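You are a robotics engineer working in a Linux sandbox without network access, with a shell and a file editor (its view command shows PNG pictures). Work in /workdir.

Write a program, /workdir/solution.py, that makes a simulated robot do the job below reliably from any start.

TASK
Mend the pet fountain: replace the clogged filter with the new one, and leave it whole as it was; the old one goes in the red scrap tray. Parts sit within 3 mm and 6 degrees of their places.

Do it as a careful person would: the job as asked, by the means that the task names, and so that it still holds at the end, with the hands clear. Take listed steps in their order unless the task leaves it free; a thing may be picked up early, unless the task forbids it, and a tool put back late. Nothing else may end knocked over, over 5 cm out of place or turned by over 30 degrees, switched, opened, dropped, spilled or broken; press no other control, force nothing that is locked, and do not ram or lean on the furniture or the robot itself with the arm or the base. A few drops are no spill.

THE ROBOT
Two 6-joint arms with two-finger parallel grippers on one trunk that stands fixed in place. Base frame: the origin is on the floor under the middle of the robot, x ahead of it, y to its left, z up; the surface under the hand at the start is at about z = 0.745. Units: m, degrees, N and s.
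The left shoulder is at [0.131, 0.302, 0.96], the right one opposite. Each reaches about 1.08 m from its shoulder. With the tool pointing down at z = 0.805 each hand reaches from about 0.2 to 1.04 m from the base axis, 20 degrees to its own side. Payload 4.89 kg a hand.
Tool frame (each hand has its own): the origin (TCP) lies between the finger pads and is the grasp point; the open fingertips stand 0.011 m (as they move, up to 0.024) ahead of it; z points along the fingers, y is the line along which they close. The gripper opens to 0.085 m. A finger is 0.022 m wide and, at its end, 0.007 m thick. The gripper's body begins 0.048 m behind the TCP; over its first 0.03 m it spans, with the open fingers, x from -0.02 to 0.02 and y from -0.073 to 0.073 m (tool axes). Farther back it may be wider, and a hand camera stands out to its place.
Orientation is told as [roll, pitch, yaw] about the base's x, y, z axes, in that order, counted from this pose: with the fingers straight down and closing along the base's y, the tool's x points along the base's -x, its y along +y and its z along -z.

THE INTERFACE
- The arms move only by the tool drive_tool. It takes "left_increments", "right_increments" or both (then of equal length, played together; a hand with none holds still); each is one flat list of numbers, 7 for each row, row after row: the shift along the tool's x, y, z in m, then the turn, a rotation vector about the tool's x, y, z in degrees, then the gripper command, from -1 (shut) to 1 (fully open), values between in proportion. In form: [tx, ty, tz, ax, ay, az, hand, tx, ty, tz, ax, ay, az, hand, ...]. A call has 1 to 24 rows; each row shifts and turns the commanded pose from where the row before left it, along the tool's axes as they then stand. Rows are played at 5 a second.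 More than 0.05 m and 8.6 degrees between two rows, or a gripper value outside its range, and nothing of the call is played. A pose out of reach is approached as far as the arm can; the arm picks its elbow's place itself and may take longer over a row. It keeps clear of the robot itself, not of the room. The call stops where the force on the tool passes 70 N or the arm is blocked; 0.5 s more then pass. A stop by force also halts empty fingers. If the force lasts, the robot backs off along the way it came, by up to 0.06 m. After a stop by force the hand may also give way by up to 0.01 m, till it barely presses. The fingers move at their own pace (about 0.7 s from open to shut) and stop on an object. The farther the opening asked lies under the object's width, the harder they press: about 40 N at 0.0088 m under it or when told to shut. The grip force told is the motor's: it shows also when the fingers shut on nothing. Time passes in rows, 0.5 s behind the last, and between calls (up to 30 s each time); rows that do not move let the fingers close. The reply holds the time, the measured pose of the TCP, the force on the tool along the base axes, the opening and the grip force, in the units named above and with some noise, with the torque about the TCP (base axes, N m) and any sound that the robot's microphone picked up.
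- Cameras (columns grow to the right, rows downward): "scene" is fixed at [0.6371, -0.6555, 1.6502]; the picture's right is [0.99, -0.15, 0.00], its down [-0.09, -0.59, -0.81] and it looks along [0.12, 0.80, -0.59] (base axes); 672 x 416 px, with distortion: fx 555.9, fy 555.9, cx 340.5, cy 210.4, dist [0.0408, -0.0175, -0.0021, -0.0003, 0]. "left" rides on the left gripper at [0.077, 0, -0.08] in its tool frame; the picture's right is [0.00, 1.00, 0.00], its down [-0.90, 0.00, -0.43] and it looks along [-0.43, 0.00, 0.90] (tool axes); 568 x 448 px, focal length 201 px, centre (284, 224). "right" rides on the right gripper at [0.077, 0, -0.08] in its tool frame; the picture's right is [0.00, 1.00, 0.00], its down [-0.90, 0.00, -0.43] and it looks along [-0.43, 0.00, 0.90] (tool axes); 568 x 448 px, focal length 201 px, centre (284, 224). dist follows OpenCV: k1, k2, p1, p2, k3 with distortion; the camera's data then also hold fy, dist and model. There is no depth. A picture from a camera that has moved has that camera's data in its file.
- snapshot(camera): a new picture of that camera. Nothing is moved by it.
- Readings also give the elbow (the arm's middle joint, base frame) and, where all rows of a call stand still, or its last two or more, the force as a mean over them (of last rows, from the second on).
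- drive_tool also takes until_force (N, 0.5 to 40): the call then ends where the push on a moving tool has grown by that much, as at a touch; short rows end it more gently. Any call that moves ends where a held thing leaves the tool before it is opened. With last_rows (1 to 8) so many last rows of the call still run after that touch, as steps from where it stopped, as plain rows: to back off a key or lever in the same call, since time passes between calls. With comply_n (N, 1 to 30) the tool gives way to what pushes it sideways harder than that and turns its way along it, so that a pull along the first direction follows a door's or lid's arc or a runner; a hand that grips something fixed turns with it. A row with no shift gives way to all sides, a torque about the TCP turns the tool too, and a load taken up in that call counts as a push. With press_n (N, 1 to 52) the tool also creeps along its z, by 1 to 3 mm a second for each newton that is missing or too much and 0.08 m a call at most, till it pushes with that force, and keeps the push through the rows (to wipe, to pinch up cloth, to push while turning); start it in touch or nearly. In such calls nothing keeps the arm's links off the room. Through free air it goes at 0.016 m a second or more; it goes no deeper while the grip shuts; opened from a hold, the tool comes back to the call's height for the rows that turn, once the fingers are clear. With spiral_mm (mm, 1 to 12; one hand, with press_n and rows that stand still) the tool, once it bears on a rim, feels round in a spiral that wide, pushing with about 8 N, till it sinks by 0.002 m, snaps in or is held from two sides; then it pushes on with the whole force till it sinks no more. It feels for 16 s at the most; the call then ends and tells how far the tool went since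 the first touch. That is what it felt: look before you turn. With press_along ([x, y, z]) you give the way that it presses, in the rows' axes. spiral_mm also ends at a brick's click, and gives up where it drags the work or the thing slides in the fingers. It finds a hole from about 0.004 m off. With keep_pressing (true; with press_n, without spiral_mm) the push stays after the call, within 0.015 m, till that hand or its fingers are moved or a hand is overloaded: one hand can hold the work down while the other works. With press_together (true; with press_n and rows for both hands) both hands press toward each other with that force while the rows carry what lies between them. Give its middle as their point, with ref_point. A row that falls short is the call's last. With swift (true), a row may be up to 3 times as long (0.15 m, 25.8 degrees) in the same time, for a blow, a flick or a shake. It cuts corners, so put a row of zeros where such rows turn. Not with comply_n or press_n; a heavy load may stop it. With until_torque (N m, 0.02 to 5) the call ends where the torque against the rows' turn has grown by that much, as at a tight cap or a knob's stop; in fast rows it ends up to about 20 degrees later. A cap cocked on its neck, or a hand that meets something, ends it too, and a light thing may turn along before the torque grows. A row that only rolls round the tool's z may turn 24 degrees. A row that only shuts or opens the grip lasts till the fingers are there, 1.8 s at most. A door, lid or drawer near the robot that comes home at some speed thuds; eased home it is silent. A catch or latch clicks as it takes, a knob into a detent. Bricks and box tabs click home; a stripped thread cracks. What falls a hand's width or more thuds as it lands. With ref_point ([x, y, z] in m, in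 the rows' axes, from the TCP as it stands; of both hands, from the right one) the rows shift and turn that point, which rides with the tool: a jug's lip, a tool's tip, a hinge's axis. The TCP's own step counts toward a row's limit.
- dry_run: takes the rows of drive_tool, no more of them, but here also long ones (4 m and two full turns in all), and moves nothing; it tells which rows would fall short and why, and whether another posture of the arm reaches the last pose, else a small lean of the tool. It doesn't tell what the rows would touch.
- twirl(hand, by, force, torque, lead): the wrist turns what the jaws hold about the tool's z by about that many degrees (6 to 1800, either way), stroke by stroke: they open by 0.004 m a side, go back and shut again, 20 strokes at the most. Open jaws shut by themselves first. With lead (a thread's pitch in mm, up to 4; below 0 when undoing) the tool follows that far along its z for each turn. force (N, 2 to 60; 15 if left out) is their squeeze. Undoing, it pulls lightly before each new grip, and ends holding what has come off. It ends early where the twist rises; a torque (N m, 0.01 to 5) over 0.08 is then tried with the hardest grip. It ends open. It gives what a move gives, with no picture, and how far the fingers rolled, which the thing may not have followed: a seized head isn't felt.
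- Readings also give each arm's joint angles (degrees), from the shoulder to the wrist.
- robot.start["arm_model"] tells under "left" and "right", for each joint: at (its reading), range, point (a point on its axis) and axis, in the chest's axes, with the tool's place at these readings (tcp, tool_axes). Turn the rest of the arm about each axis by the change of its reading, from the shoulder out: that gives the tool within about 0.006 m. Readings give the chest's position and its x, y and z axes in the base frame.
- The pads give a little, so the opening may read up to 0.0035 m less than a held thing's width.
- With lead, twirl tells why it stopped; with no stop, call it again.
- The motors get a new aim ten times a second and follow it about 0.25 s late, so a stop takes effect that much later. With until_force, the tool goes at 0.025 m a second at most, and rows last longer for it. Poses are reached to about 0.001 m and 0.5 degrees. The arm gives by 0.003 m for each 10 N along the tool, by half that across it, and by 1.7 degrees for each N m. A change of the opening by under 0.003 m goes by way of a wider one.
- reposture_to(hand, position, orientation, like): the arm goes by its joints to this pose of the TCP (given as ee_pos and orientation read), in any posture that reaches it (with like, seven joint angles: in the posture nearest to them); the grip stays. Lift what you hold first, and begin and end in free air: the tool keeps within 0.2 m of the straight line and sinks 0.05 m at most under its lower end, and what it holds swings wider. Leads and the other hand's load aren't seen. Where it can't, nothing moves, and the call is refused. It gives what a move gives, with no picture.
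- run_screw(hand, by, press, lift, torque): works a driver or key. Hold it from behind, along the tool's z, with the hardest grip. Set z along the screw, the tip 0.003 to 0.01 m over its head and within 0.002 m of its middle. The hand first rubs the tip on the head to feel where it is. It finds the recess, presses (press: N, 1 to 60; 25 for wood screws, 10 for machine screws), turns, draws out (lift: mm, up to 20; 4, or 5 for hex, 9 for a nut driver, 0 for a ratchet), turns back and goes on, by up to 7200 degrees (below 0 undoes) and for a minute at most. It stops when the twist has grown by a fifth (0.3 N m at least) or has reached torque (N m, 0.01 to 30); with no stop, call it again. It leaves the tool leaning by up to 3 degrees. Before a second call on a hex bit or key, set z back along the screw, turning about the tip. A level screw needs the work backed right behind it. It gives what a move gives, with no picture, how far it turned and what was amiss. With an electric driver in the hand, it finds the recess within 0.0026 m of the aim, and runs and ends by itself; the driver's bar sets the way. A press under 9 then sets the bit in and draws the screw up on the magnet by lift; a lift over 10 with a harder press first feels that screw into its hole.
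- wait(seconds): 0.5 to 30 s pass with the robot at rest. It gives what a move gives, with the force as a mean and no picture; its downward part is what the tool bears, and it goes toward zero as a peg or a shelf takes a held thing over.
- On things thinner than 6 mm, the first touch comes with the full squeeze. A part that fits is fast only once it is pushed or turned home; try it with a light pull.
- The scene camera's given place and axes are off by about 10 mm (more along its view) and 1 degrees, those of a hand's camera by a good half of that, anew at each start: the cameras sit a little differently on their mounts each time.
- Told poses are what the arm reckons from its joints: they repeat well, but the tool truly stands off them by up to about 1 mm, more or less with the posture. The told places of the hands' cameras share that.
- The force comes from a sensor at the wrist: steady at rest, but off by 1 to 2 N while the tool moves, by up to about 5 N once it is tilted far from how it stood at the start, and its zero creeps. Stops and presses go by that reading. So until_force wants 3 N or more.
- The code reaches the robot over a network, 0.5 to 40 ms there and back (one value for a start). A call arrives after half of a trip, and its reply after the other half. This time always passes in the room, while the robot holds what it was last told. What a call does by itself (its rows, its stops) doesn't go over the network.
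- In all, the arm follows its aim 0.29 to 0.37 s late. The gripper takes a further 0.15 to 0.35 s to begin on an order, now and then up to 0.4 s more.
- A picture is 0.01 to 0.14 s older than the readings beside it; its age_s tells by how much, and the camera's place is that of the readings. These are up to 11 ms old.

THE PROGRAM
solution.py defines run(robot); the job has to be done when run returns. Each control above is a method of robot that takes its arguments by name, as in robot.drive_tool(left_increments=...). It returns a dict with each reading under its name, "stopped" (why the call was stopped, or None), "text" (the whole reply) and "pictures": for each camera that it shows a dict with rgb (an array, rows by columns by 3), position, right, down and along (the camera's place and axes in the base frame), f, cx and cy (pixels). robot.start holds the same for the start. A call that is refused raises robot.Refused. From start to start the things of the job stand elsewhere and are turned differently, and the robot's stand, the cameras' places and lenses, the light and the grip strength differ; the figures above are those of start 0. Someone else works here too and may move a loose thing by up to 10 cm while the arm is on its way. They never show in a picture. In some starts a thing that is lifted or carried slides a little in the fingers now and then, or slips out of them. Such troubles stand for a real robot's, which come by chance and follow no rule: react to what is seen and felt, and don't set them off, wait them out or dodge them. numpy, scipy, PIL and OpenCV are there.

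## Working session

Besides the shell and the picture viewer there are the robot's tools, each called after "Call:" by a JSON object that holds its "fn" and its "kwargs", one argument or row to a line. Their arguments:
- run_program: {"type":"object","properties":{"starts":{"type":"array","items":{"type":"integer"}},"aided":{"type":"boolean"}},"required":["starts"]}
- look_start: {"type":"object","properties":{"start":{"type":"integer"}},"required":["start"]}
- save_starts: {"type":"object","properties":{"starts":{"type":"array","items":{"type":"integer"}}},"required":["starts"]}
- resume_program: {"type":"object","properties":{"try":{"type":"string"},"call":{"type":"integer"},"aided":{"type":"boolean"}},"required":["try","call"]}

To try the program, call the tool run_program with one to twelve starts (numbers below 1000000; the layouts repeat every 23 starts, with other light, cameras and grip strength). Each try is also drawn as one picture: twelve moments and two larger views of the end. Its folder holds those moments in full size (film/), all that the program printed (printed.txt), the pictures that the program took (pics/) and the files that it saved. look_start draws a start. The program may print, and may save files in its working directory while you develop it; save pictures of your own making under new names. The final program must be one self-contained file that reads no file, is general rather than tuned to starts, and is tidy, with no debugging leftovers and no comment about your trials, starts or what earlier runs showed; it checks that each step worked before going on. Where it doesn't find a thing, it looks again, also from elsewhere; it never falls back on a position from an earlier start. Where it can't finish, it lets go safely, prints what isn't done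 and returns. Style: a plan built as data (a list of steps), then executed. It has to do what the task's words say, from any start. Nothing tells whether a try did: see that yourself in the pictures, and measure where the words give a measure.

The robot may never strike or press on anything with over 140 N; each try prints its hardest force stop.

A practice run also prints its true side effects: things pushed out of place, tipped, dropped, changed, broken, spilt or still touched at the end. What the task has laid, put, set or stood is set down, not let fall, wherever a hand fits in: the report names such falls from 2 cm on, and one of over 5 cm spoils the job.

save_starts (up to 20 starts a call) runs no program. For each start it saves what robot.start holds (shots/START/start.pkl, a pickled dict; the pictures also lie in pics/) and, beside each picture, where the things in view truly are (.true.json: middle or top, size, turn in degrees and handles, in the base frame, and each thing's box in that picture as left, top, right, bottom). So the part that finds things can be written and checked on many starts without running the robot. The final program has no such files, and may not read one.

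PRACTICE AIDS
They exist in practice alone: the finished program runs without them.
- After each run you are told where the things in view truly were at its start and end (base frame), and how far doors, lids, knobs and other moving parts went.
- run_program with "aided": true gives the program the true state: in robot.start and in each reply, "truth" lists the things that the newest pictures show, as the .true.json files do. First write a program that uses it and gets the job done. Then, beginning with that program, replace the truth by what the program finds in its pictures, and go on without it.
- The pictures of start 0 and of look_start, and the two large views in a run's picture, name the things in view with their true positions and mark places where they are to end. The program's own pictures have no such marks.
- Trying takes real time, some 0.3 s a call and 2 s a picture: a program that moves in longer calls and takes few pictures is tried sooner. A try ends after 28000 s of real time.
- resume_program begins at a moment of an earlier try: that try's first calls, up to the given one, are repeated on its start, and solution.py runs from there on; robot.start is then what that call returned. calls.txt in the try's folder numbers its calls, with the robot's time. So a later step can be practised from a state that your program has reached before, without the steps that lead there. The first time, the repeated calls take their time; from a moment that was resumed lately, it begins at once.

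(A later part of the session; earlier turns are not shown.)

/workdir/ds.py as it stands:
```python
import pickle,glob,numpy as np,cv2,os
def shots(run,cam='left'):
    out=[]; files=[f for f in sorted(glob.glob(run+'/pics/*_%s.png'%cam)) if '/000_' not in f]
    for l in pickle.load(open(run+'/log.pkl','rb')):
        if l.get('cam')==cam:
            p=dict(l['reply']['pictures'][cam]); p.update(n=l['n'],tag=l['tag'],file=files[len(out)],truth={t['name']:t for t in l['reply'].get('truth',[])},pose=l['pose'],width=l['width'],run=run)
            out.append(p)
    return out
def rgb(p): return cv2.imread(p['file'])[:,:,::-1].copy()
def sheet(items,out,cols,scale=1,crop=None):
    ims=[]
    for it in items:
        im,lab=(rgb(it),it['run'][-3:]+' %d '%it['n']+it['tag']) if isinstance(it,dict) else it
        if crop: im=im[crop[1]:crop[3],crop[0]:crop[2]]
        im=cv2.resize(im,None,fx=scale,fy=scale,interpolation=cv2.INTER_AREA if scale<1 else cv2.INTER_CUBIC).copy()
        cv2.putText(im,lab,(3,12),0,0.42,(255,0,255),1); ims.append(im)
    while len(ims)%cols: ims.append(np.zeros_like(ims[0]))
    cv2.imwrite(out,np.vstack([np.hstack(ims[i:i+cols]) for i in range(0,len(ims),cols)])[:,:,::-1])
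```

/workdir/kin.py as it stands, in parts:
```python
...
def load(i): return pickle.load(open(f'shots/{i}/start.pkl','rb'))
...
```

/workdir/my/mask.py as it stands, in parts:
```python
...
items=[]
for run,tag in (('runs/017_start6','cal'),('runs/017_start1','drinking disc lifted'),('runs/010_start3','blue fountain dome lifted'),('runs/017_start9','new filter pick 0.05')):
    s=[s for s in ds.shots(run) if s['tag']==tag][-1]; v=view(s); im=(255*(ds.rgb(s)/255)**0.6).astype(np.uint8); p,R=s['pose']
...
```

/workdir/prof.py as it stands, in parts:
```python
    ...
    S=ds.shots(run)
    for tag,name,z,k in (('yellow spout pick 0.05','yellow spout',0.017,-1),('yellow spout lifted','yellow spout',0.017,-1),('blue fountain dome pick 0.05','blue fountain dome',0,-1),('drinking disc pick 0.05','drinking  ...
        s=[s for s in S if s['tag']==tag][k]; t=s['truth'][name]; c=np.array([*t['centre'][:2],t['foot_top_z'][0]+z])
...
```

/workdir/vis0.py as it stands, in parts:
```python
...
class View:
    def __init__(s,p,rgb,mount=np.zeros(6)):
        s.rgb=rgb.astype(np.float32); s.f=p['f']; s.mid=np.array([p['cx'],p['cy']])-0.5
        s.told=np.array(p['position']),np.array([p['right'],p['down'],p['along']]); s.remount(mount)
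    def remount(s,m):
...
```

View /workdir/my/m.png

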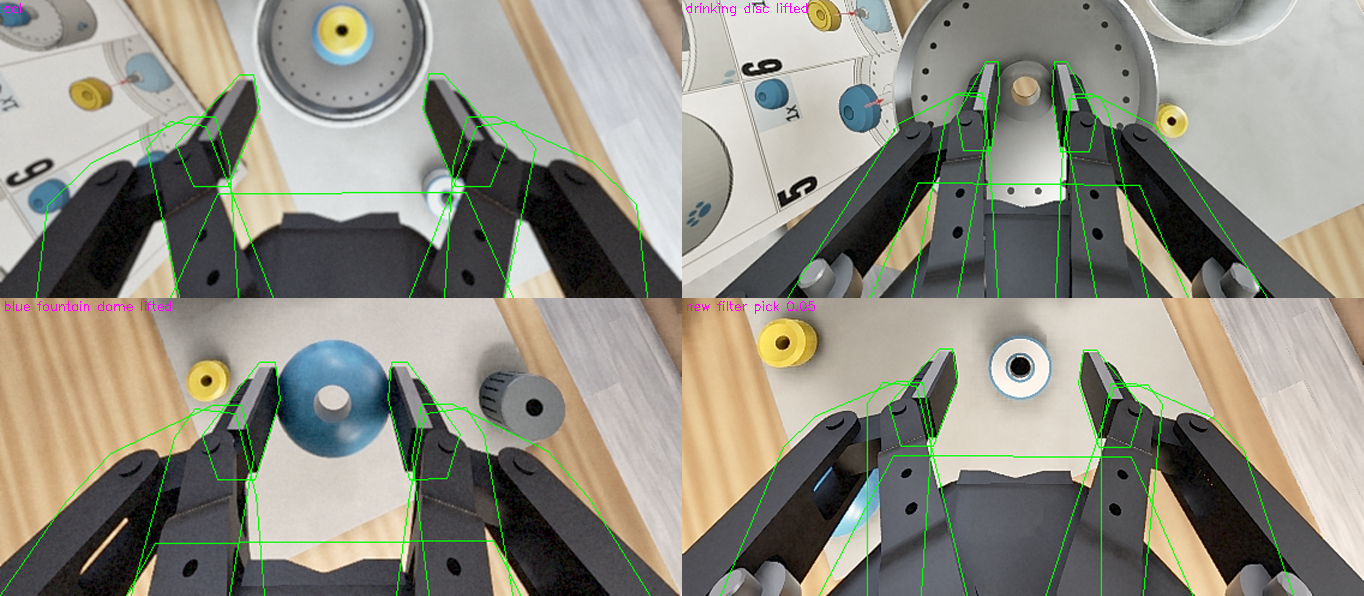

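```bash
cd /workdir && mkdir -p src && cat > src/a_head.py <<'E'
"""Replace the clogged filter of the pet fountain.

The left hand does the repair and sees with its own camera, which it first calibrates on the
fountain. The right hand slides the leaflet stand out of the left arm's way and back again.
Lengths are in metres and angles in degrees. The place of a round part is the middle of its foot.
"""
from dataclasses import dataclass

import cv2
import numpy as np
from scipy.optimize import least_squares, minimize
from scipy.spatial.transform import Rotation

UP = np.array([0.0, 0.0, 1.0])
FLAT = np.array([1.0, 1.0, 0.0])
TABLE_Z = 0.745


class Trouble(Exception):
    """A step can't be finished."""


class Slipped(Exception):
    """What the hand held has left it."""


# ---------------------------------------------------------------- geometry

def heading(angle):
    angle = np.radians(angle)
    return np.stack([np.cos(angle), np.sin(angle), 0.0 * angle], -1)


def bearing(vector):
    return float(np.degrees(np.arctan2(vector[1], vector[0])))


def apart(a, b):
    """The distance of two places as seen from above."""
    return np.linalg.norm((np.asarray(a) - b)[..., :2], axis=-1)


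def at_height(place, z):
    return place * FLAT + z * UP


def posture(roll, pitch, yaw):
    """The tool's axes, as columns, for an orientation as the robot tells it."""
    turn = Rotation.from_euler("xyz", [roll, pitch, yaw], degrees=True)
    return turn.as_matrix() @ np.diag([-1.0, 1.0, -1.0])


def leaning(azimuth, tilt):
    """Fingers down and tilted toward an azimuth, with the camera on the upper side."""
    return posture(0, tilt, azimuth - 180)


def fingertip(opening):
    """How far the fingertips stand ahead of the TCP; their links swing forward as they shut."""
    return np.sqrt(0.0571 ** 2 - (opening / 2 - 0.0049) ** 2) - 0.032


def gripper_blocks(opening):
    """The corners of convex blocks that cover the gripper, in the tool's frame."""
    y, z = opening / 2, fingertip(opening)
    pad = [(y, z), (y + 0.007, z), (y + 0.011, z - 0.04), (y, z - 0.04)]
    outer = [(y + 0.004, z - 0.038), (y + 0.016, z - 0.038), (y + 0.032, z - 0.05),
             (y + 0.032, z - 0.062), (0.05, -0.08), (0.02, -0.08)]
    inner = [(y + 0.001, z - 0.042), (y + 0.014, z - 0.042), (y + 0.014, z - 0.05),
             (0.022, -0.08), (0.006, -0.08)]
    palm = [(0.0, -0.052), (0.03, -0.052), (0.03, -0.08), (0.0, -0.08)]
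    return [np.array([(front * x, side * b, c) for b, c in corners for front in (1, -1)])
            for x, corners in ((0.011, pad), (0.0135, outer), (0.0195, inner), (0.021, palm))
            for side in (1, -1)]

E
cat > src/b_view.py <<'E'

# ---------------------------------------------------------------- pictures

class View:
    """One picture of the left hand's camera."""

    def __init__(self, picture, tool, opening, mount, balance):
        self.rgb = np.asarray(picture["rgb"], np.float32) * np.float32(balance)
        self.focal = picture["f"]
        self.middle = np.array([picture["cx"], picture["cy"]]) - 0.5
        self.told_eye = np.array(picture["position"])
        self.told_axes = np.array([picture["right"], picture["down"], picture["along"]])
        self.remount(mount)
        self.free = np.zeros(self.rgb.shape[:2], np.float32)
        self.free[2:-2, 2:-2] = 1
        tcp, axes = tool
        for block in gripper_blocks(opening):
            self.hide(tcp + block @ axes.T)

    def remount(self, mount):
        """Correct the told camera by a shift and a turn in its own axes."""
        self.eye = self.told_eye + mount[:3] @ self.told_axes
        self.axes = Rotation.from_rotvec(mount[3:6]).as_matrix() @ self.told_axes

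    def hide(self, corners):
        """Leave the convex body with these corners out of all searches."""
        hull = cv2.convexHull(np.clip(self.pixel(corners), -9999, 9999).round().astype(np.int32))
        cv2.fillConvexPoly(self.free, hull, 0)
        cv2.polylines(self.free, [hull], True, 0, 3)

    def pixel(self, points):
        local = (points - self.eye) @ self.axes.T
        return self.middle + self.focal * local[..., :2] / np.maximum(local[..., 2:], 1e-3)

    def onto(self, pixels, z):
        """Where the rays through these pixels meet the height z."""
        rays = (pixels - self.middle) / self.focal @ self.axes[:2] + self.axes[2]
        return self.eye + rays * (z - self.eye[2]) / np.minimum(rays[..., 2:], -1e-3)

    def grain(self, point):
        """The size of a pixel at a point."""
        return max(float((point - self.eye) @ self.axes[2]), 0.05) / self.focal

    def sample(self, image, points, how=cv2.INTER_CUBIC):
        pixels = self.pixel(points).astype(np.float32)
        return cv2.remap(image, pixels[..., 0], pixels[..., 1], how)

    def sees(self, points):
        return self.sample(self.free, points, cv2.INTER_NEAREST) > 0


def square(middle, half, step):
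    """A level grid of points."""
    ticks = np.arange(-round(half / step), round(half / step) + 1) * step
    x, y = np.meshgrid(ticks, ticks)
    return middle + np.stack([x, y, 0 * x], -1)


def ramp(value, low, high):
    return np.clip((value - low) / (high - low), 0, 1)


def yellowness(rgb):
    return ramp((rgb[..., 1] - rgb[..., 2]) / (rgb[..., 0] + 12), 0.38, 0.5)


def blueness(rgb):
    return ramp((rgb[..., 2] - rgb[..., 0]) / (rgb[..., 2] + 20), 0.15, 0.35)


def redness(rgb):
    return ramp((rgb[..., 0] - rgb[..., 1:].max(-1)) / (rgb[..., 0] + 20), 0.35, 0.5)


def woodness(rgb):
    return ramp((rgb[..., 0] - rgb[..., 2]) / (rgb[..., 0] + 20), 0.17, 0.3)


def darkness(rgb):
    return -np.log(np.maximum(rgb.max(-1), 0) + 20)


# Each of these takes strips of colour that run outward across a circle, three samples to the
# pixel. It returns a curve that peaks on the circle, and how much each peak is to be trusted.

def outward(strip, pixels):
    return np.roll(strip, -round(3 * pixels), 1)


def colour_step(strip):
    step = np.linalg.norm(outward(strip, 0.7) - outward(strip, -0.7), axis=-1)
    return step / (strip.mean((1, 2))[:, None] + 30)


def edge_of(kind, drop):
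    def edge(strip):
        step, inside = colour_step(strip), kind(strip)
        return step, ramp(step, 0.03, 0.15) * ramp(outward(inside, -2) - outward(inside, 2), 0, drop)
    return edge


def light_edge(sign):
    def edge(strip):
        light = strip.mean(-1)
        step = sign * (outward(light, 0.7) - outward(light, -0.7)) / (light.mean(1)[:, None] + 30)
        return step, ramp(step, 0.01, 0.06)
    return edge


def tinted_line(weights, contrast):
    def line(strip):
        tint = strip @ np.float32(weights) / (strip.mean((1, 2))[:, None] + 30)
        tint = cv2.blur(np.maximum(tint, outward(tint, -2.7) - 0.03), (3, 1))
        rise = tint - np.maximum(outward(tint, -2.7), outward(tint, 2.7))
        return tint, ramp(rise, 0.2 * contrast, contrast)
    return line


def green_edge(strip):
    step = colour_step(strip)
    green = (strip[..., 1] - strip[..., 0]) / (strip[..., 1] + 20)
    return step, ramp(step, 0.05, 0.2) * ramp(outward(green, -1.3) - outward(green, 2), 0, 0.06)


# ---------------------------------------------------------------- the things of the job

@dataclass(frozen=True)
class Part:
    name: str
    radius: float
    height: float
    seat: float         # its foot above the bowl's foot in the whole fountain
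    waist: float        # the width at which it is gripped
    bite: float         # the fingers' lowest corner above its foot
    circles: tuple      # what is seen of it: a profile of (radius, height), and how to find that


SPOUT = Part("spout", 0.018, 0.017, 0.097, 0.036, 0.002,
             ((((0.018, 0.0), (0.018, 0.0135), (0.015, 0.017)), edge_of(yellowness, 0.6)),))
DOME = Part("dome", 0.027, 0.023, 0.071, 0.054, 0.0015,
            ((((0.027, 0.0), (0.027, 0.004), (0.025, 0.011), (0.02, 0.017), (0.01, 0.023)),
              edge_of(blueness, 0.6)),))
DISC = Part("disc", 0.078, 0.022, 0.049, 0.032, 0.006, ())
CAGE = Part("cage", 0.027, 0.034, 0.015, 0.054, 0.012,
            ((((0.027, 0.0), (0.027, 0.034)), edge_of(darkness, 0.2)),))
OLD_FILTER = Part("clogged filter", 0.023, 0.018, 0.027, 0.046, 0.002,
                  ((((0.023, 0.018),), green_edge),))
NEW_FILTER = Part("new filter", 0.023, 0.018, 0.027, 0.046, 0.002,
                  ((((0.0223, 0.018),), tinted_line((-1, 0, 1), 0.08)),))
BOWL = Part("bowl", 0.087, 0.062, 0.0, 0.0, 0.0,
            ((((0.086, 0.062),), light_edge(-1)), (((0.0815, 0.062),), light_edge(1))))

POST_HEIGHT = 0.105
HOLE_RING, HOLE_HEIGHT, HOLE_COUNT = 0.062, 0.0035, 24
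SPOUT_MOUTH = 0.0143


@dataclass
class Sighting:
    place: np.ndarray
    quality: float          # the share of the visible outline, or of the holes, that fits
    tilt: float = 0.0

E
cat > src/c_parts.py <<'E'

# ---------------------------------------------------------------- finding round parts

SPOKES = heading(np.arange(0, 360, 5.0))


def outline(view, foot, profile):
    """For each spoke, the point of a turned body that is seen farthest out."""
    radius, height = np.array(profile).T
    drop = view.eye[2] - foot[2]
    reach = (radius * drop + (SPOKES @ (foot - view.eye))[:, None] * height) / (drop - height)
    widest = reach.argmax(1)
    return foot + SPOKES * radius[widest, None] + UP * height[widest, None]


def trace(view, foot, circle, margin):
    """Search along each spoke for a circle. Returns its points, their misfits and weights."""
    profile, finder = circle
    points, step = outline(view, foot, profile), view.grain(foot + profile[-1][1] * UP) / 3
    half = int(np.ceil(margin / step))
    offsets = np.arange(-half - 12, half + 13) * step
    strips = points[:, None] + SPOKES[:, None] * offsets[:, None]
    curve, trust = finder(view.sample(view.rgb, strips))
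    free = view.sees(strips)
    before, after = np.roll(curve, 1, 1), np.roll(curve, -1, 1)
    peaks = (curve > before) & (curve >= after) & (np.abs(offsets) <= half * step) & free
    worth = peaks * trust * (1 - 0.5 * (offsets / (half * step)) ** 2)
    best = np.arange(len(SPOKES)), worth.argmax(1)
    bend = np.minimum(before[best] - 2 * curve[best] + after[best], -1e-9)
    misfit = offsets[best[1]] + step * np.clip((before[best] - after[best]) / (2 * bend), -1, 1)
    seen = free[:, half + 9:half + 16].all(1)
    return points[seen], SPOKES[seen], misfit[seen], (peaks * trust)[best][seen]


def fit_circles(views, part, guess, doubt, margin):
    """Fit a part's place to its circles in some views; doubt is that of the guess's height."""
    foot, quality = np.array(guess, float), 0.0
    pairs = [(view, circle) for view in views for circle in part.circles]
    for width in (margin, margin / 2, 0.002, 0.0015):
        rows, misfits, trusts, grains = [], [], [], []
        for index, (view, circle) in enumerate(pairs):
            grain = view.grain(foot + part.height * UP)
            points, spokes, misfit, trust = trace(view, foot, circle, max(width, 2 * grain))
            if len(points) < 16:
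                return Sighting(foot, 0.0)
            sight = points - view.eye
            row = np.zeros((len(points), 3 + len(pairs)))
            row[:, :2] = spokes[:, :2]
            row[:, 2] = (spokes * sight).sum(1) / -sight[:, 2]
            row[:, 3 + index] = 1
            rows.append(row)
            misfits.append(misfit)
            trusts.append(trust)
            grains.append(np.full(len(points), grain))
        owner = np.concatenate([np.full(len(row), i // len(part.circles)) for i, row in enumerate(rows)])
        row, misfit, trust, grain = map(np.concatenate, (rows, misfits, trusts, grains))
        stiffness = np.diag(1 / np.array([0.01, 0.01, doubt] + [0.0002] * len(pairs)) ** 2)
        drawn = np.zeros(row.shape[1])
        drawn[2] = guess[2] - foot[2]
        change = np.zeros(row.shape[1])
        for scale in np.geomspace(width, 0.0002, 6):
            weight = trust / (1 + ((misfit - row @ change) / np.maximum(scale, 0.5 * grain)) ** 2) ** 2
            weight = weight / grain ** 2
            change = np.linalg.solve(row.T * weight @ row + stiffness,
                                     row.T * weight @ misfit + stiffness @ drawn)
        foot = foot + change[:3]
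        if foot[2] + part.height > min(view.eye[2] for view in views) - 0.04:
            return Sighting(foot, 0.0)
        good = (np.abs(misfit - row @ change) < np.maximum(0.0006, 0.8 * grain)) * ramp(trust, 0.1, 0.5)
        quality = min(good[owner == i].mean() for i in range(len(views)))
    return Sighting(foot, float(quality))


def face(view, foot, part):
    """Colours from the part's top, between its hole and its rim."""
    radii = np.linspace(0.55, 0.8, 4) * part.radius
    points = foot + part.height * UP * (0.7 if part is DOME else 1) + SPOKES[:, None] * radii[:, None]
    return view.sample(view.rgb, points)[view.sees(points)]


def looks_like(view, foot, part):
    if part is BOWL:
        return True
    colours = face(view, foot, part)
    if len(colours) < 60:
        return False
    if part is SPOUT or part is DOME:
        return (yellowness if part is SPOUT else blueness)(colours).mean() > 0.65
    light = colours.mean(1)
    mottled = np.median(np.abs(np.diff(light))) / (light.mean() + 10)
    warm = np.mean((colours[:, 0] - colours[:, 2]) / (colours[:, 0] + 20))
    if part is OLD_FILTER:
        return mottled > 0.05 and warm > 0.05
    return mottled < 0.06 and -0.2 < warm < 0.15


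def dark_dots(view):
    """The pixels of all small round dark spots."""
    light = cv2.GaussianBlur(np.log(view.rgb.mean(2) + 20), (0, 0), 1.3)
    xx, yy, xy = (cv2.Sobel(light, -1, a, b) for a, b in ((2, 0), (0, 2), (1, 1)))
    mean, split = (xx + yy) / 2, np.hypot((xx - yy) / 2, xy)
    round_ = mean - split
    peaks = (round_ == cv2.dilate(round_, np.ones((5, 5)))) & (round_ > 0.012) & (split < 0.6 * mean)
    y, x = np.nonzero(peaks & (view.free > 0))
    shifts = [(a - b) / (2 * np.minimum(a - 2 * mean[y, x] + b, -1e-9))
              for a, b in ((mean[y, x - 1], mean[y, x + 1]), (mean[y - 1, x], mean[y + 1, x]))]
    return np.stack([x, y], 1) + np.clip(np.stack(shifts, 1), -1, 1)


def disc_holes(pose):
    """The holes of a disc with this place, turn, and tilt as a rotation vector."""
    ring = HOLE_RING * heading(pose[3] + np.arange(HOLE_COUNT) * 360 / HOLE_COUNT) + HOLE_HEIGHT * UP
    return pose[:3] + Rotation.from_rotvec([pose[4], pose[5], 0]).apply(ring)


def match_holes(view, dots, pose, slack):
    """Which holes have a dot within the slack, those dots, and how many holes are in sight."""
    holes = disc_holes(pose)
    gaps = np.linalg.norm(view.pixel(holes)[:, None] - dots, axis=2)
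    seen = view.sees(holes[None])[0]
    found = seen & (gaps.min(1) * view.grain(pose[:3]) < slack)
    return found, dots[gaps.argmin(1)[found]], int(seen.sum())


def fit_disc(view, guess, span, doubt):
    """Find the disc by its ring of holes, within span of the guess."""
    dots, starts, step = dark_dots(view), [], 0.002
    if len(dots) < 8:
        return Sighting(guess, 0.0)
    for z in guess[2] + 0.005 * np.arange(-round(2 * doubt / 0.005), round(2 * doubt / 0.005) + 1):
        spots = view.onto(dots, z + HOLE_HEIGHT)
        spots = spots[apart(spots, guess) < span + HOLE_RING + 0.005]
        middles = square(at_height(guess, z), span, step)
        cells = ((spots[:, None] - HOLE_RING * heading(np.arange(0, 360, 1.0)) - middles[0, 0]) / step)
        cells = cells[..., :2].round().astype(int).reshape(-1, 2)
        inside = ((cells >= 0) & (cells < len(middles))).all(1)
        phases = np.tile(np.exp(1j * np.radians(HOLE_COUNT * np.arange(0, 360, 1.0))), len(spots))
        votes = np.zeros(middles.shape[:2], complex)
        np.add.at(votes, (cells[inside, 1], cells[inside, 0]), phases[inside])
        votes = cv2.blur(votes.real, (2, 2)) + 1j * cv2.blur(votes.imag, (2, 2))
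        top = np.unravel_index(np.abs(votes).argmax(), votes.shape)
        turn = np.degrees(np.angle(votes[top])) / HOLE_COUNT
        starts.append((abs(votes[top]), np.r_[middles[top] - FLAT * step / 2, turn, 0, 0]))
    best = Sighting(guess, 0.0)
    for _, pose in sorted(starts, key=lambda start: -start[0])[:3]:
        for slack in (0.005, 0.004, 0.003, 0.002):
            found, pixels, _ = match_holes(view, dots, pose, slack)
            if found.sum() < 7:
                break
            pose = least_squares(
                lambda p: np.r_[(view.pixel(disc_holes(p)[found]) - pixels).ravel(), 3 * p[4:]],
                pose, loss="soft_l1", f_scale=0.4, x_scale=[1e-3, 1e-3, 1e-3, 1, 0.01, 0.01]).x
        else:
            found, _, in_sight = match_holes(view, dots, pose, 0.0012)
            quality = found.sum() / max(in_sight, 10)
            if quality > best.quality:
                best = Sighting(pose[:3], quality, float(np.degrees(np.hypot(*pose[4:]))))
    return best


def likely_places(view, part, guess, span, count):
    """The places within span of the guess where the picture is most like the part."""
    step = 0.001 if span < 0.05 else 0.002
    level = {DOME: 0.3, CAGE: 0.8}.get(part, 1.0) * part.height
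    points = square(guess + level * UP, span + part.radius + 0.012, step)
    rgb, seen = view.sample(view.rgb, points, cv2.INTER_LINEAR), view.sees(points).astype(np.float32)
    around = np.linalg.norm(square(np.zeros(3), part.radius + 0.012, step), axis=-1)

    def mean(image, low, high):
        band = ((around >= low) & (around <= high)).astype(np.float32)
        weight = cv2.filter2D(seen, -1, band / band.sum())
        return cv2.filter2D(image * seen, -1, band / band.sum()) / np.maximum(weight, 0.05), weight

    def contrast(image, inner, outer):
        (first, weight), (second, _) = mean(image, *inner), mean(image, *outer)
        return (first - second) * ramp(weight, 0.2, 0.5)

    edge = part.radius
    body, beyond = (0.45 * edge, edge - 0.001), (edge + 0.002, edge + 0.008)
    if part is SPOUT or part is DOME:
        score = contrast((yellowness if part is SPOUT else blueness)(rgb), body, beyond)
    elif part is NEW_FILTER:
        tint = np.clip((rgb[..., 2] - rgb[..., 0]) / (rgb[..., 2] + 20), -0.03, 0.2)
        rim = (edge - 0.002, edge + 0.001)
        score = np.minimum(contrast(tint, rim, (0.014, 0.018)), contrast(tint, rim, beyond))
    elif part is BOWL:
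        rim = (0.082, 0.0855)
        score = contrast(-darkness(rgb), rim, (0.077, 0.081)) + contrast(-darkness(rgb), rim, (0.087, 0.091))
    else:
        score = contrast(darkness(rgb) - (redness(rgb) if part is OLD_FILTER else woodness(rgb)), body, beyond)
    score[apart(points, guess) > span] = -1
    places = []
    for _ in range(count):
        top = np.unravel_index(score.argmax(), score.shape)
        if score[top] > 0:
            places.append(points[top] - level * UP)
            score[apart(points, points[top]) < 0.012] = -1
    return places


def sight(view, part, guess, span, doubt, taken=()):
    """The part within span of the guess and off the places that others have taken, or None."""
    if part is DISC:
        sightings = [fit_disc(view, guess, span, doubt)]
    else:
        sightings = [fit_circles([view], part, place, doubt, 0.005)
                     for place in likely_places(view, part, guess, span, 2 if span < 0.05 else 6)]
        sightings = [s for s in sightings if s.quality > 0 and looks_like(view, s.place, part)]
    sightings = [s for s in sightings if s.quality > ENOUGH.get(part, 0.6)
                 and all(apart(s.place, place) > 0.015 for place in taken)]
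    return max(sightings, key=lambda s: s.quality, default=None)


ENOUGH = {BOWL: 0.45, OLD_FILTER: 0.5}

E
cat > vt.py <<'E'
import ds,pickle,sys,time,numpy as np
exec(''.join(open('src/'+f).read() for f in sorted(ds.os.listdir('src')) if f[0] in 'abcd' and f.endswith('.py')))
np.set_printoptions(suppress=True,linewidth=200)
CAL=pickle.load(open('my/cal.pkl','rb')); BAL={}
def view(s):
    run=s['run']; m=CAL[run]
    if run not in BAL:
        q=[x for x in ds.shots(run) if x['tag']=='cal'][6]; v=View({**q,'rgb':ds.rgb(q)},q['pose'],q['width'],m[:6],1)
        P=square(at_height(m[6:9],0.755)-0.15*heading(45)-0.03*heading(135),0.06,0.003); g=np.median(v.sample(v.rgb,P)[v.sees(P)],0); BAL[run]=g.mean()/g
    return View({**s,'rgb':ds.rgb(s)},s['pose'],s['width'],m[:6],BAL[run])
NAMES={'yellow spout':SPOUT,'blue fountain dome':DOME,'drinking disc':DISC,'filter cage':CAGE,'clogged filter':OLD_FILTER,'new filter':NEW_FILTER,'pet fountain bowl':BOWL}
def true(s,name):
    t=s['truth'][name]; return np.array([*t['centre'][:2],t['foot_top_z'][0]])
E
cat > vt1.py <<'E'
from vt import *
import collections
rng=np.random.default_rng(0); R=collections.defaultdict(list); bad=[]
only=sys.argv[1].split(',') if len(sys.argv)>1 else None
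for run in CAL:
    for s in ds.shots(run):
        jobs=[]
        for n in NAMES:
            if s['tag'].startswith(n):
                k=s['tag'][len(n)+1:]
                if k.startswith('pick') or k in('gripped','lifted','carried','beside','over post','parked','parked high','fitted'):
                    on=n in s['truth'] and apart(true(s,n),CAL[run][6:9])<0.01 and k not in('lifted','over post')
                    jobs.append((n,('held' if k in('lifted','carried','beside','over post') else 'close' if k in('gripped','pick 0.00') else 'far')+(' post' if on else '')))
                if k in('beside','over post','fitted','lifted') and apart(s['pose'][0],CAL[run][6:9])<0.12 and not(n=='drinking disc' and k in('over post','lifted')): jobs.append(('pet fountain bowl',k+(' disc' if n=='drinking disc' else '')))
        if s['tag']=='tray left': jobs.append(('clogged filter','tray'))
        if s['tag']=='post': jobs.append(('pet fountain bowl','post'))
        jobs=[j for j in jobs if j[0] in s['truth'] and (only is None or any(o in j[0] for o in only))]
        if not jobs: continue
        v=view(s)
        for n,k in jobs:
            p=true(s,n); t0=time.time(); part=NAMES[n]
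            g=sight(v,part,p+rng.uniform(-1,1,3)*[0.01,0.01,0 if part is BOWL else 0.002],0.02,0.0005 if part is BOWL else 0.004)
            if g is None or apart(g.place,p)>0.003:
                f=fit_circles([v],part,p,0.004,0.003) if part is not DISC else fit_disc(v,p,0.01,0.004)
                bad.append((run[-8:],s['n'],s['tag'],n[-6:],g and ((g.place-p)*1e3).round(1),'direct',round(f.quality,2),((f.place-p)*1e3).round(1),part is DISC or looks_like(v,p,part)))
            else: R[n,k].append([*(g.place-p)*1e3,g.quality,g.tilt,time.time()-t0])
for k in sorted(R):
    a=np.array(R[k]); print('%-20s %-12s n%3d mean'%(*k,len(a)),a[:,:3].mean(0).round(1),'sd',a[:,:3].std(0).round(1),'q min %.2f med %.2f tilt %.1f t %.2f'%(a[:,3].min(),np.median(a[:,3]),a[:,4].max(),a[:,5].mean()))
print(len(bad))
for b in bad[::max(1,len(bad)//14)]: print(*b)
E
python3 vt1.py
```

```text
blue fountain dome   close        n 13 mean [0.3 0.2 4.2] sd [0.4 0.5 0.8] q min 0.88 med 0.96 tilt 0.0 t 0.02
blue fountain dome   close post   n 20 mean [0.1 0.2 4.8] sd [0.8 0.7 0.9] q min 0.91 med 0.98 tilt 0.0 t 0.02
blue fountain dome   far          n 30 mean [0.2 0.2 3.2] sd [0.6 0.6 1.3] q min 0.89 med 0.97 tilt 0.0 t 0.01
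blue fountain dome   far post     n 26 mean [0.3 0.2 2.8] sd [1.  0.6 1.5] q min 0.75 med 0.94 tilt 0.0 t 0.02
blue fountain dome   held         n 38 mean [0.  0.2 4.8] sd [0.8 0.6 1. ] q min 0.87 med 0.96 tilt 0.0 t 0.02
clogged filter       close post   n 16 mean [-0.1  0.3  0.2] sd [0.8 0.8 0.9] q min 0.69 med 0.78 tilt 0.0 t 0.02
clogged filter       far post     n 13 mean [-0.4  0.4  0.5] sd [0.6 0.6 1.3] q min 0.59 med 0.85 tilt 0.0 t 0.02
clogged filter       held         n  5 mean [-0.2 -0.1 -0.1] sd [0.7 0.7 1. ] q min 0.76 med 0.94 tilt 0.0 t 0.02
drinking disc        close        n 18 mean [0.1 0.  0.2] sd [0.7 0.6 0.9] q min 0.94 med 1.00 tilt 1.0 t 0.05
drinking disc        close post   n 20 mean [0.  0.2 0.1] sd [0.7 0.6 1.3] q min 0.94 med 1.00 tilt 1.0 t 0.05
drinking disc        far          n 40 mean [0.2 0.2 0.4] sd [0.7 0.6 1.1] q min 0.95 med 1.00 tilt 0.6 t 0.04
drinking disc        far post     n 26 mean [0.1 0.3 0.1] sd [0.7 0.6 1.1] q min 0.95 med 1.00 tilt 0.5 t 0.04
drinking disc        held         n 42 mean [0.1 0.1 0.4] sd [0.7 0.5 1.2] q min 0.94 med 1.00 tilt 1.8 t 0.05
filter cage          close        n  4 mean [-0.5 -0.4 -1.3] sd [0.4 0.3 0.9] q min 0.79 med 0.83 tilt 0.0 t 0.02
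filter cage          far          n  3 mean [ 0.   0.1 -0.5] sd [0.3 0.2 0.6] q min 0.69 med 0.74 tilt 0.0 t 0.02
filter cage          far post     n  1 mean [ 1.   0.4 -1.1] sd [0. 0. 0.] q min 0.64 med 0.64 tilt 0.0 t 0.02
filter cage          held         n  6 mean [-0.2 -0.2 -1. ] sd [0.7 0.4 1.1] q min 0.80 med 0.98 tilt 0.0 t 0.02
pet fountain bowl    beside       n 21 mean [0.6 0.2 0.2] sd [0.9 0.6 0.5] q min 0.66 med 0.88 tilt 0.0 t 0.06
pet fountain bowl    beside disc  n  6 mean [ 0.8 -0.3  0. ] sd [1.  0.6 0.1] q min 0.48 med 0.62 tilt 0.0 t 0.06
pet fountain bowl    fitted       n 21 mean [ 0.2 -0.   0.2] sd [0.8 0.5 0.4] q min 0.52 med 0.96 tilt 0.0 t 0.06
pet fountain bowl    fitted disc  n  6 mean [ 0.2 -0.1  0.1] sd [0.8 0.5 0.4] q min 0.76 med 0.98 tilt 0.0 t 0.06
pet fountain bowl    lifted       n 28 mean [0.1 0.2 0.2] sd [0.7 0.7 0.6] q min 0.72 med 0.98 tilt 0.0 t 0.06
pet fountain bowl    over post    n 21 mean [0.3 0.1 0.1] sd [0.8 0.6 0.5] q min 0.66 med 0.97 tilt 0.0 t 0.06
pet fountain bowl    post         n 14 mean [ 0.2 -0.1  0.2] sd [0.8 0.5 0.4] q min 0.79 med 0.86 tilt 0.0 t 0.06
yellow spout         close        n 12 mean [ 0.  -0.   1.6] sd [0.8 0.5 1. ] q min 0.74 med 0.88 tilt 0.0 t 0.01
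yellow spout         close post   n 19 mean [-0.2  0.3  1.2] sd [0.6 0.7 1. ] q min 0.67 med 0.83 tilt 0.0 t 0.01
yellow spout         far          n 30 mean [0.1 0.1 2. ] sd [0.8 0.6 1.4] q min 0.78 med 0.89 tilt 0.0 t 0.01
yellow spout         far post     n 26 mean [0.1 0.2 2.7] sd [0.7 0.7 0.8] q min 0.66 med 0.85 tilt 0.0 t 0.01
yellow spout         held         n 38 mean [-0.1 -0.1  0.7] sd [0.8 0.7 1.1] q min 0.61 med 0.86 tilt 0.0 t 0.01
78
0_start3 117 clogged filter lifted filter None direct 0.98 [ 0.1  0.6 -0.5] True
0_start3 140 new filter gripped filter None direct 0.3 [-0.2  1.  -1.2] True
7_start0 114 clogged filter pick 0.13 filter None direct 0.52 [0.4 0.3 0. ] True
7_start0 145 new filter pick 0.05 filter None direct 0.3 [ 0.8 -0.6 -0.2] True
7_start0 157 new filter beside filter None direct 0.3 [0.2 0.  0.6] True
7_start1 114 clogged filter pick 0.13 filter None direct 0.73 [1.2 0.8 1.1] True
7_start1 143 new filter pick 0.00 filter None direct 0.3 [0.3 0.1 0.3] True
7_start1 156 new filter fitted filter None direct 0.3 [ 0.6  0.5 -0.2] True
7_start4 143 new filter pick 0.00 filter None direct 0.3 [-0.   1.  -0.9] True
7_start4 156 new filter fitted filter None direct 0.3 [-0.5  0.6 -1.5] True
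7_start5 143 new filter pick 0.00 filter None direct 0.3 [-0.8  0.2 -0.6] True
7_start5 156 new filter fitted filter None direct 0.3 [-0.3  0.1 -0.2] True
7_start6 141 new filter pick 0.05 filter None direct 0.3 [-0.9  0.1 -0.6] True
7_start6 151 new filter over post filter None direct 0.3 [-0.6 -0.5 -1.2] True
7_start9 139 new filter pick 0.13 filter None direct 0.26 [ 0.5 -0.8 -1.8] True
7_start9 149 new filter beside filter None direct 0.3 [ 1.1 -0.2 -2.1] True
```

```bash
cd /workdir && ls && cat src/a_head.py src/b_view.py
```

```text
armm.py
aux2.py
cal0.py
clear.py
clear2.py
clear3.py
ds.py
ev.sh
exp.py
exp2.py
exp3.py
geo.py
hold.py
kin.py
leafs.py
lib0.py
lib1.py
lib2.py
mont.py
my
ortho.py
pics
prof.py
runs
shots
solution.py
src
start0
summ.py
tr.py
vis0.py
vt.py
vt1.py
"""Replace the clogged filter of the pet fountain.

The left hand does the repair and sees with its own camera, which it first calibrates on the
fountain. The right hand slides the leaflet stand out of the left arm's way and back again.
Lengths are in metres and angles in degrees. The place of a round part is the middle of its foot.
"""
from dataclasses import dataclass

import cv2
import numpy as np
from scipy.optimize import least_squares, minimize
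from scipy.spatial.transform import Rotation

UP = np.array([0.0, 0.0, 1.0])
FLAT = np.array([1.0, 1.0, 0.0])
TABLE_Z = 0.745


class Trouble(Exception):
    """A step can't be finished."""


class Slipped(Exception):
    """What the hand held has left it."""


# ---------------------------------------------------------------- geometry

def heading(angle):
    angle = np.radians(angle)
    return np.stack([np.cos(angle), np.sin(angle), 0.0 * angle], -1)


def bearing(vector):
    return float(np.degrees(np.arctan2(vector[1], vector[0])))


def apart(a, b):
    """The distance of two places as seen from above."""
    return np.linalg.norm((np.asarray(a) - b)[..., :2], axis=-1)


def at_height(place, z):
    return place * FLAT + z * UP


def posture(roll, pitch, yaw):
    """The tool's axes, as columns, for an orientation as the robot tells it."""
    turn = Rotation.from_euler("xyz", [roll, pitch, yaw], degrees=True)
    return turn.as_matrix() @ np.diag([-1.0, 1.0, -1.0])


def leaning(azimuth, tilt):
    """Fingers down and tilted toward an azimuth, with the camera on the upper side."""
    return posture(0, tilt, azimuth - 180)


def fingertip(opening):
    """How far the fingertips stand ahead of the TCP; their links swing forward as they shut."""
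    return np.sqrt(0.0571 ** 2 - (opening / 2 - 0.0049) ** 2) - 0.032


def gripper_blocks(opening):
    """The corners of convex blocks that cover the gripper, in the tool's frame."""
    y, z = opening / 2, fingertip(opening)
    pad = [(y, z), (y + 0.007, z), (y + 0.011, z - 0.04), (y, z - 0.04)]
    outer = [(y + 0.004, z - 0.038), (y + 0.016, z - 0.038), (y + 0.032, z - 0.05),
             (y + 0.032, z - 0.062), (0.05, -0.08), (0.02, -0.08)]
    inner = [(y + 0.001, z - 0.042), (y + 0.014, z - 0.042), (y + 0.014, z - 0.05),
             (0.022, -0.08), (0.006, -0.08)]
    palm = [(0.0, -0.052), (0.03, -0.052), (0.03, -0.08), (0.0, -0.08)]
    return [np.array([(front * x, side * b, c) for b, c in corners for front in (1, -1)])
            for x, corners in ((0.011, pad), (0.0135, outer), (0.0195, inner), (0.021, palm))
            for side in (1, -1)]


# ---------------------------------------------------------------- pictures

class View:
    """One picture of the left hand's camera."""

    def __init__(self, picture, tool, opening, mount, balance):
        self.rgb = np.asarray(picture["rgb"], np.float32) * np.float32(balance)
        self.focal = picture["f"]
        self.middle = np.array([picture["cx"], picture["cy"]]) - 0.5
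        self.told_eye = np.array(picture["position"])
        self.told_axes = np.array([picture["right"], picture["down"], picture["along"]])
        self.remount(mount)
        self.free = np.zeros(self.rgb.shape[:2], np.float32)
        self.free[2:-2, 2:-2] = 1
        tcp, axes = tool
        for block in gripper_blocks(opening):
            self.hide(tcp + block @ axes.T)

    def remount(self, mount):
        """Correct the told camera by a shift and a turn in its own axes."""
        self.eye = self.told_eye + mount[:3] @ self.told_axes
        self.axes = Rotation.from_rotvec(mount[3:6]).as_matrix() @ self.told_axes

    def hide(self, corners):
        """Leave the convex body with these corners out of all searches."""
        hull = cv2.convexHull(np.clip(self.pixel(corners), -9999, 9999).round().astype(np.int32))
        cv2.fillConvexPoly(self.free, hull, 0)
        cv2.polylines(self.free, [hull], True, 0, 3)

    def pixel(self, points):
        local = (points - self.eye) @ self.axes.T
        return self.middle + self.focal * local[..., :2] / np.maximum(local[..., 2:], 1e-3)

    def onto(self, pixels, z):
        """Where the rays through these pixels meet the height z."""
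        rays = (pixels - self.middle) / self.focal @ self.axes[:2] + self.axes[2]
        return self.eye + rays * (z - self.eye[2]) / np.minimum(rays[..., 2:], -1e-3)

    def grain(self, point):
        """The size of a pixel at a point."""
        return max(float((point - self.eye) @ self.axes[2]), 0.05) / self.focal

    def sample(self, image, points, how=cv2.INTER_CUBIC):
        pixels = self.pixel(points).astype(np.float32)
        return cv2.remap(image, pixels[..., 0], pixels[..., 1], how)

    def sees(self, points):
        return self.sample(self.free, points, cv2.INTER_NEAREST) > 0


def square(middle, half, step):
    """A level grid of points."""
    ticks = np.arange(-round(half / step), round(half / step) + 1) * step
    x, y = np.meshgrid(ticks, ticks)
    return middle + np.stack([x, y, 0 * x], -1)


def ramp(value, low, high):
    return np.clip((value - low) / (high - low), 0, 1)


def yellowness(rgb):
    return ramp((rgb[..., 1] - rgb[..., 2]) / (rgb[..., 0] + 12), 0.38, 0.5)


def blueness(rgb):
    return ramp((rgb[..., 2] - rgb[..., 0]) / (rgb[..., 2] + 20), 0.15, 0.35)


def redness(rgb):
    return ramp((rgb[..., 0] - rgb[..., 1:].max(-1)) / (rgb[..., 0] + 20), 0.35, 0.5)


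def woodness(rgb):
    return ramp((rgb[..., 0] - rgb[..., 2]) / (rgb[..., 0] + 20), 0.17, 0.3)


def darkness(rgb):
    return -np.log(np.maximum(rgb.max(-1), 0) + 20)


# Each of these takes strips of colour that run outward across a circle, three samples to the
# pixel. It returns a curve that peaks on the circle, and how much each peak is to be trusted.

def outward(strip, pixels):
    return np.roll(strip, -round(3 * pixels), 1)


def colour_step(strip):
    step = np.linalg.norm(outward(strip, 0.7) - outward(strip, -0.7), axis=-1)
    return step / (strip.mean((1, 2))[:, None] + 30)


def edge_of(kind, drop):
    def edge(strip):
        step, inside = colour_step(strip), kind(strip)
        return step, ramp(step, 0.03, 0.15) * ramp(outward(inside, -2) - outward(inside, 2), 0, drop)
    return edge


def light_edge(sign):
    def edge(strip):
        light = strip.mean(-1)
        step = sign * (outward(light, 0.7) - outward(light, -0.7)) / (light.mean(1)[:, None] + 30)
        return step, ramp(step, 0.01, 0.06)
    return edge


def tinted_line(weights, contrast):
    def line(strip):
        tint = strip @ np.float32(weights) / (strip.mean((1, 2))[:, None] + 30)
        tint = cv2.blur(np.maximum(tint, outward(tint, -2.7) - 0.03), (3, 1))
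        rise = tint - np.maximum(outward(tint, -2.7), outward(tint, 2.7))
        return tint, ramp(rise, 0.2 * contrast, contrast)
    return line


def green_edge(strip):
    step = colour_step(strip)
    green = (strip[..., 1] - strip[..., 0]) / (strip[..., 1] + 20)
    return step, ramp(step, 0.05, 0.2) * ramp(outward(green, -1.3) - outward(green, 2), 0, 0.06)


# ---------------------------------------------------------------- the things of the job

@dataclass(frozen=True)
class Part:
    name: str
    radius: float
    height: float
    seat: float         # its foot above the bowl's foot in the whole fountain
    waist: float        # the width at which it is gripped
    bite: float         # the fingers' lowest corner above its foot
    circles: tuple      # what is seen of it: a profile of (radius, height), and how to find that


SPOUT = Part("spout", 0.018, 0.017, 0.097, 0.036, 0.002,
             ((((0.018, 0.0), (0.018, 0.0135), (0.015, 0.017)), edge_of(yellowness, 0.6)),))
DOME = Part("dome", 0.027, 0.023, 0.071, 0.054, 0.0015,
            ((((0.027, 0.0), (0.027, 0.004), (0.025, 0.011), (0.02, 0.017), (0.01, 0.023)),
              edge_of(blueness, 0.6)),))
DISC = Part("disc", 0.078, 0.022, 0.049, 0.032, 0.006, ())
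CAGE = Part("cage", 0.027, 0.034, 0.015, 0.054, 0.012,
            ((((0.027, 0.0), (0.027, 0.034)), edge_of(darkness, 0.2)),))
OLD_FILTER = Part("clogged filter", 0.023, 0.018, 0.027, 0.046, 0.002,
                  ((((0.023, 0.018),), green_edge),))
NEW_FILTER = Part("new filter", 0.023, 0.018, 0.027, 0.046, 0.002,
                  ((((0.0223, 0.018),), tinted_line((-1, 0, 1), 0.08)),))
BOWL = Part("bowl", 0.087, 0.062, 0.0, 0.0, 0.0,
            ((((0.086, 0.062),), light_edge(-1)), (((0.0815, 0.062),), light_edge(1))))

POST_HEIGHT = 0.105
HOLE_RING, HOLE_HEIGHT, HOLE_COUNT = 0.062, 0.0035, 24
SPOUT_MOUTH = 0.0143


@dataclass
class Sighting:
    place: np.ndarray
    quality: float          # the share of the visible outline, or of the holes, that fits
    tilt: float = 0.0
```

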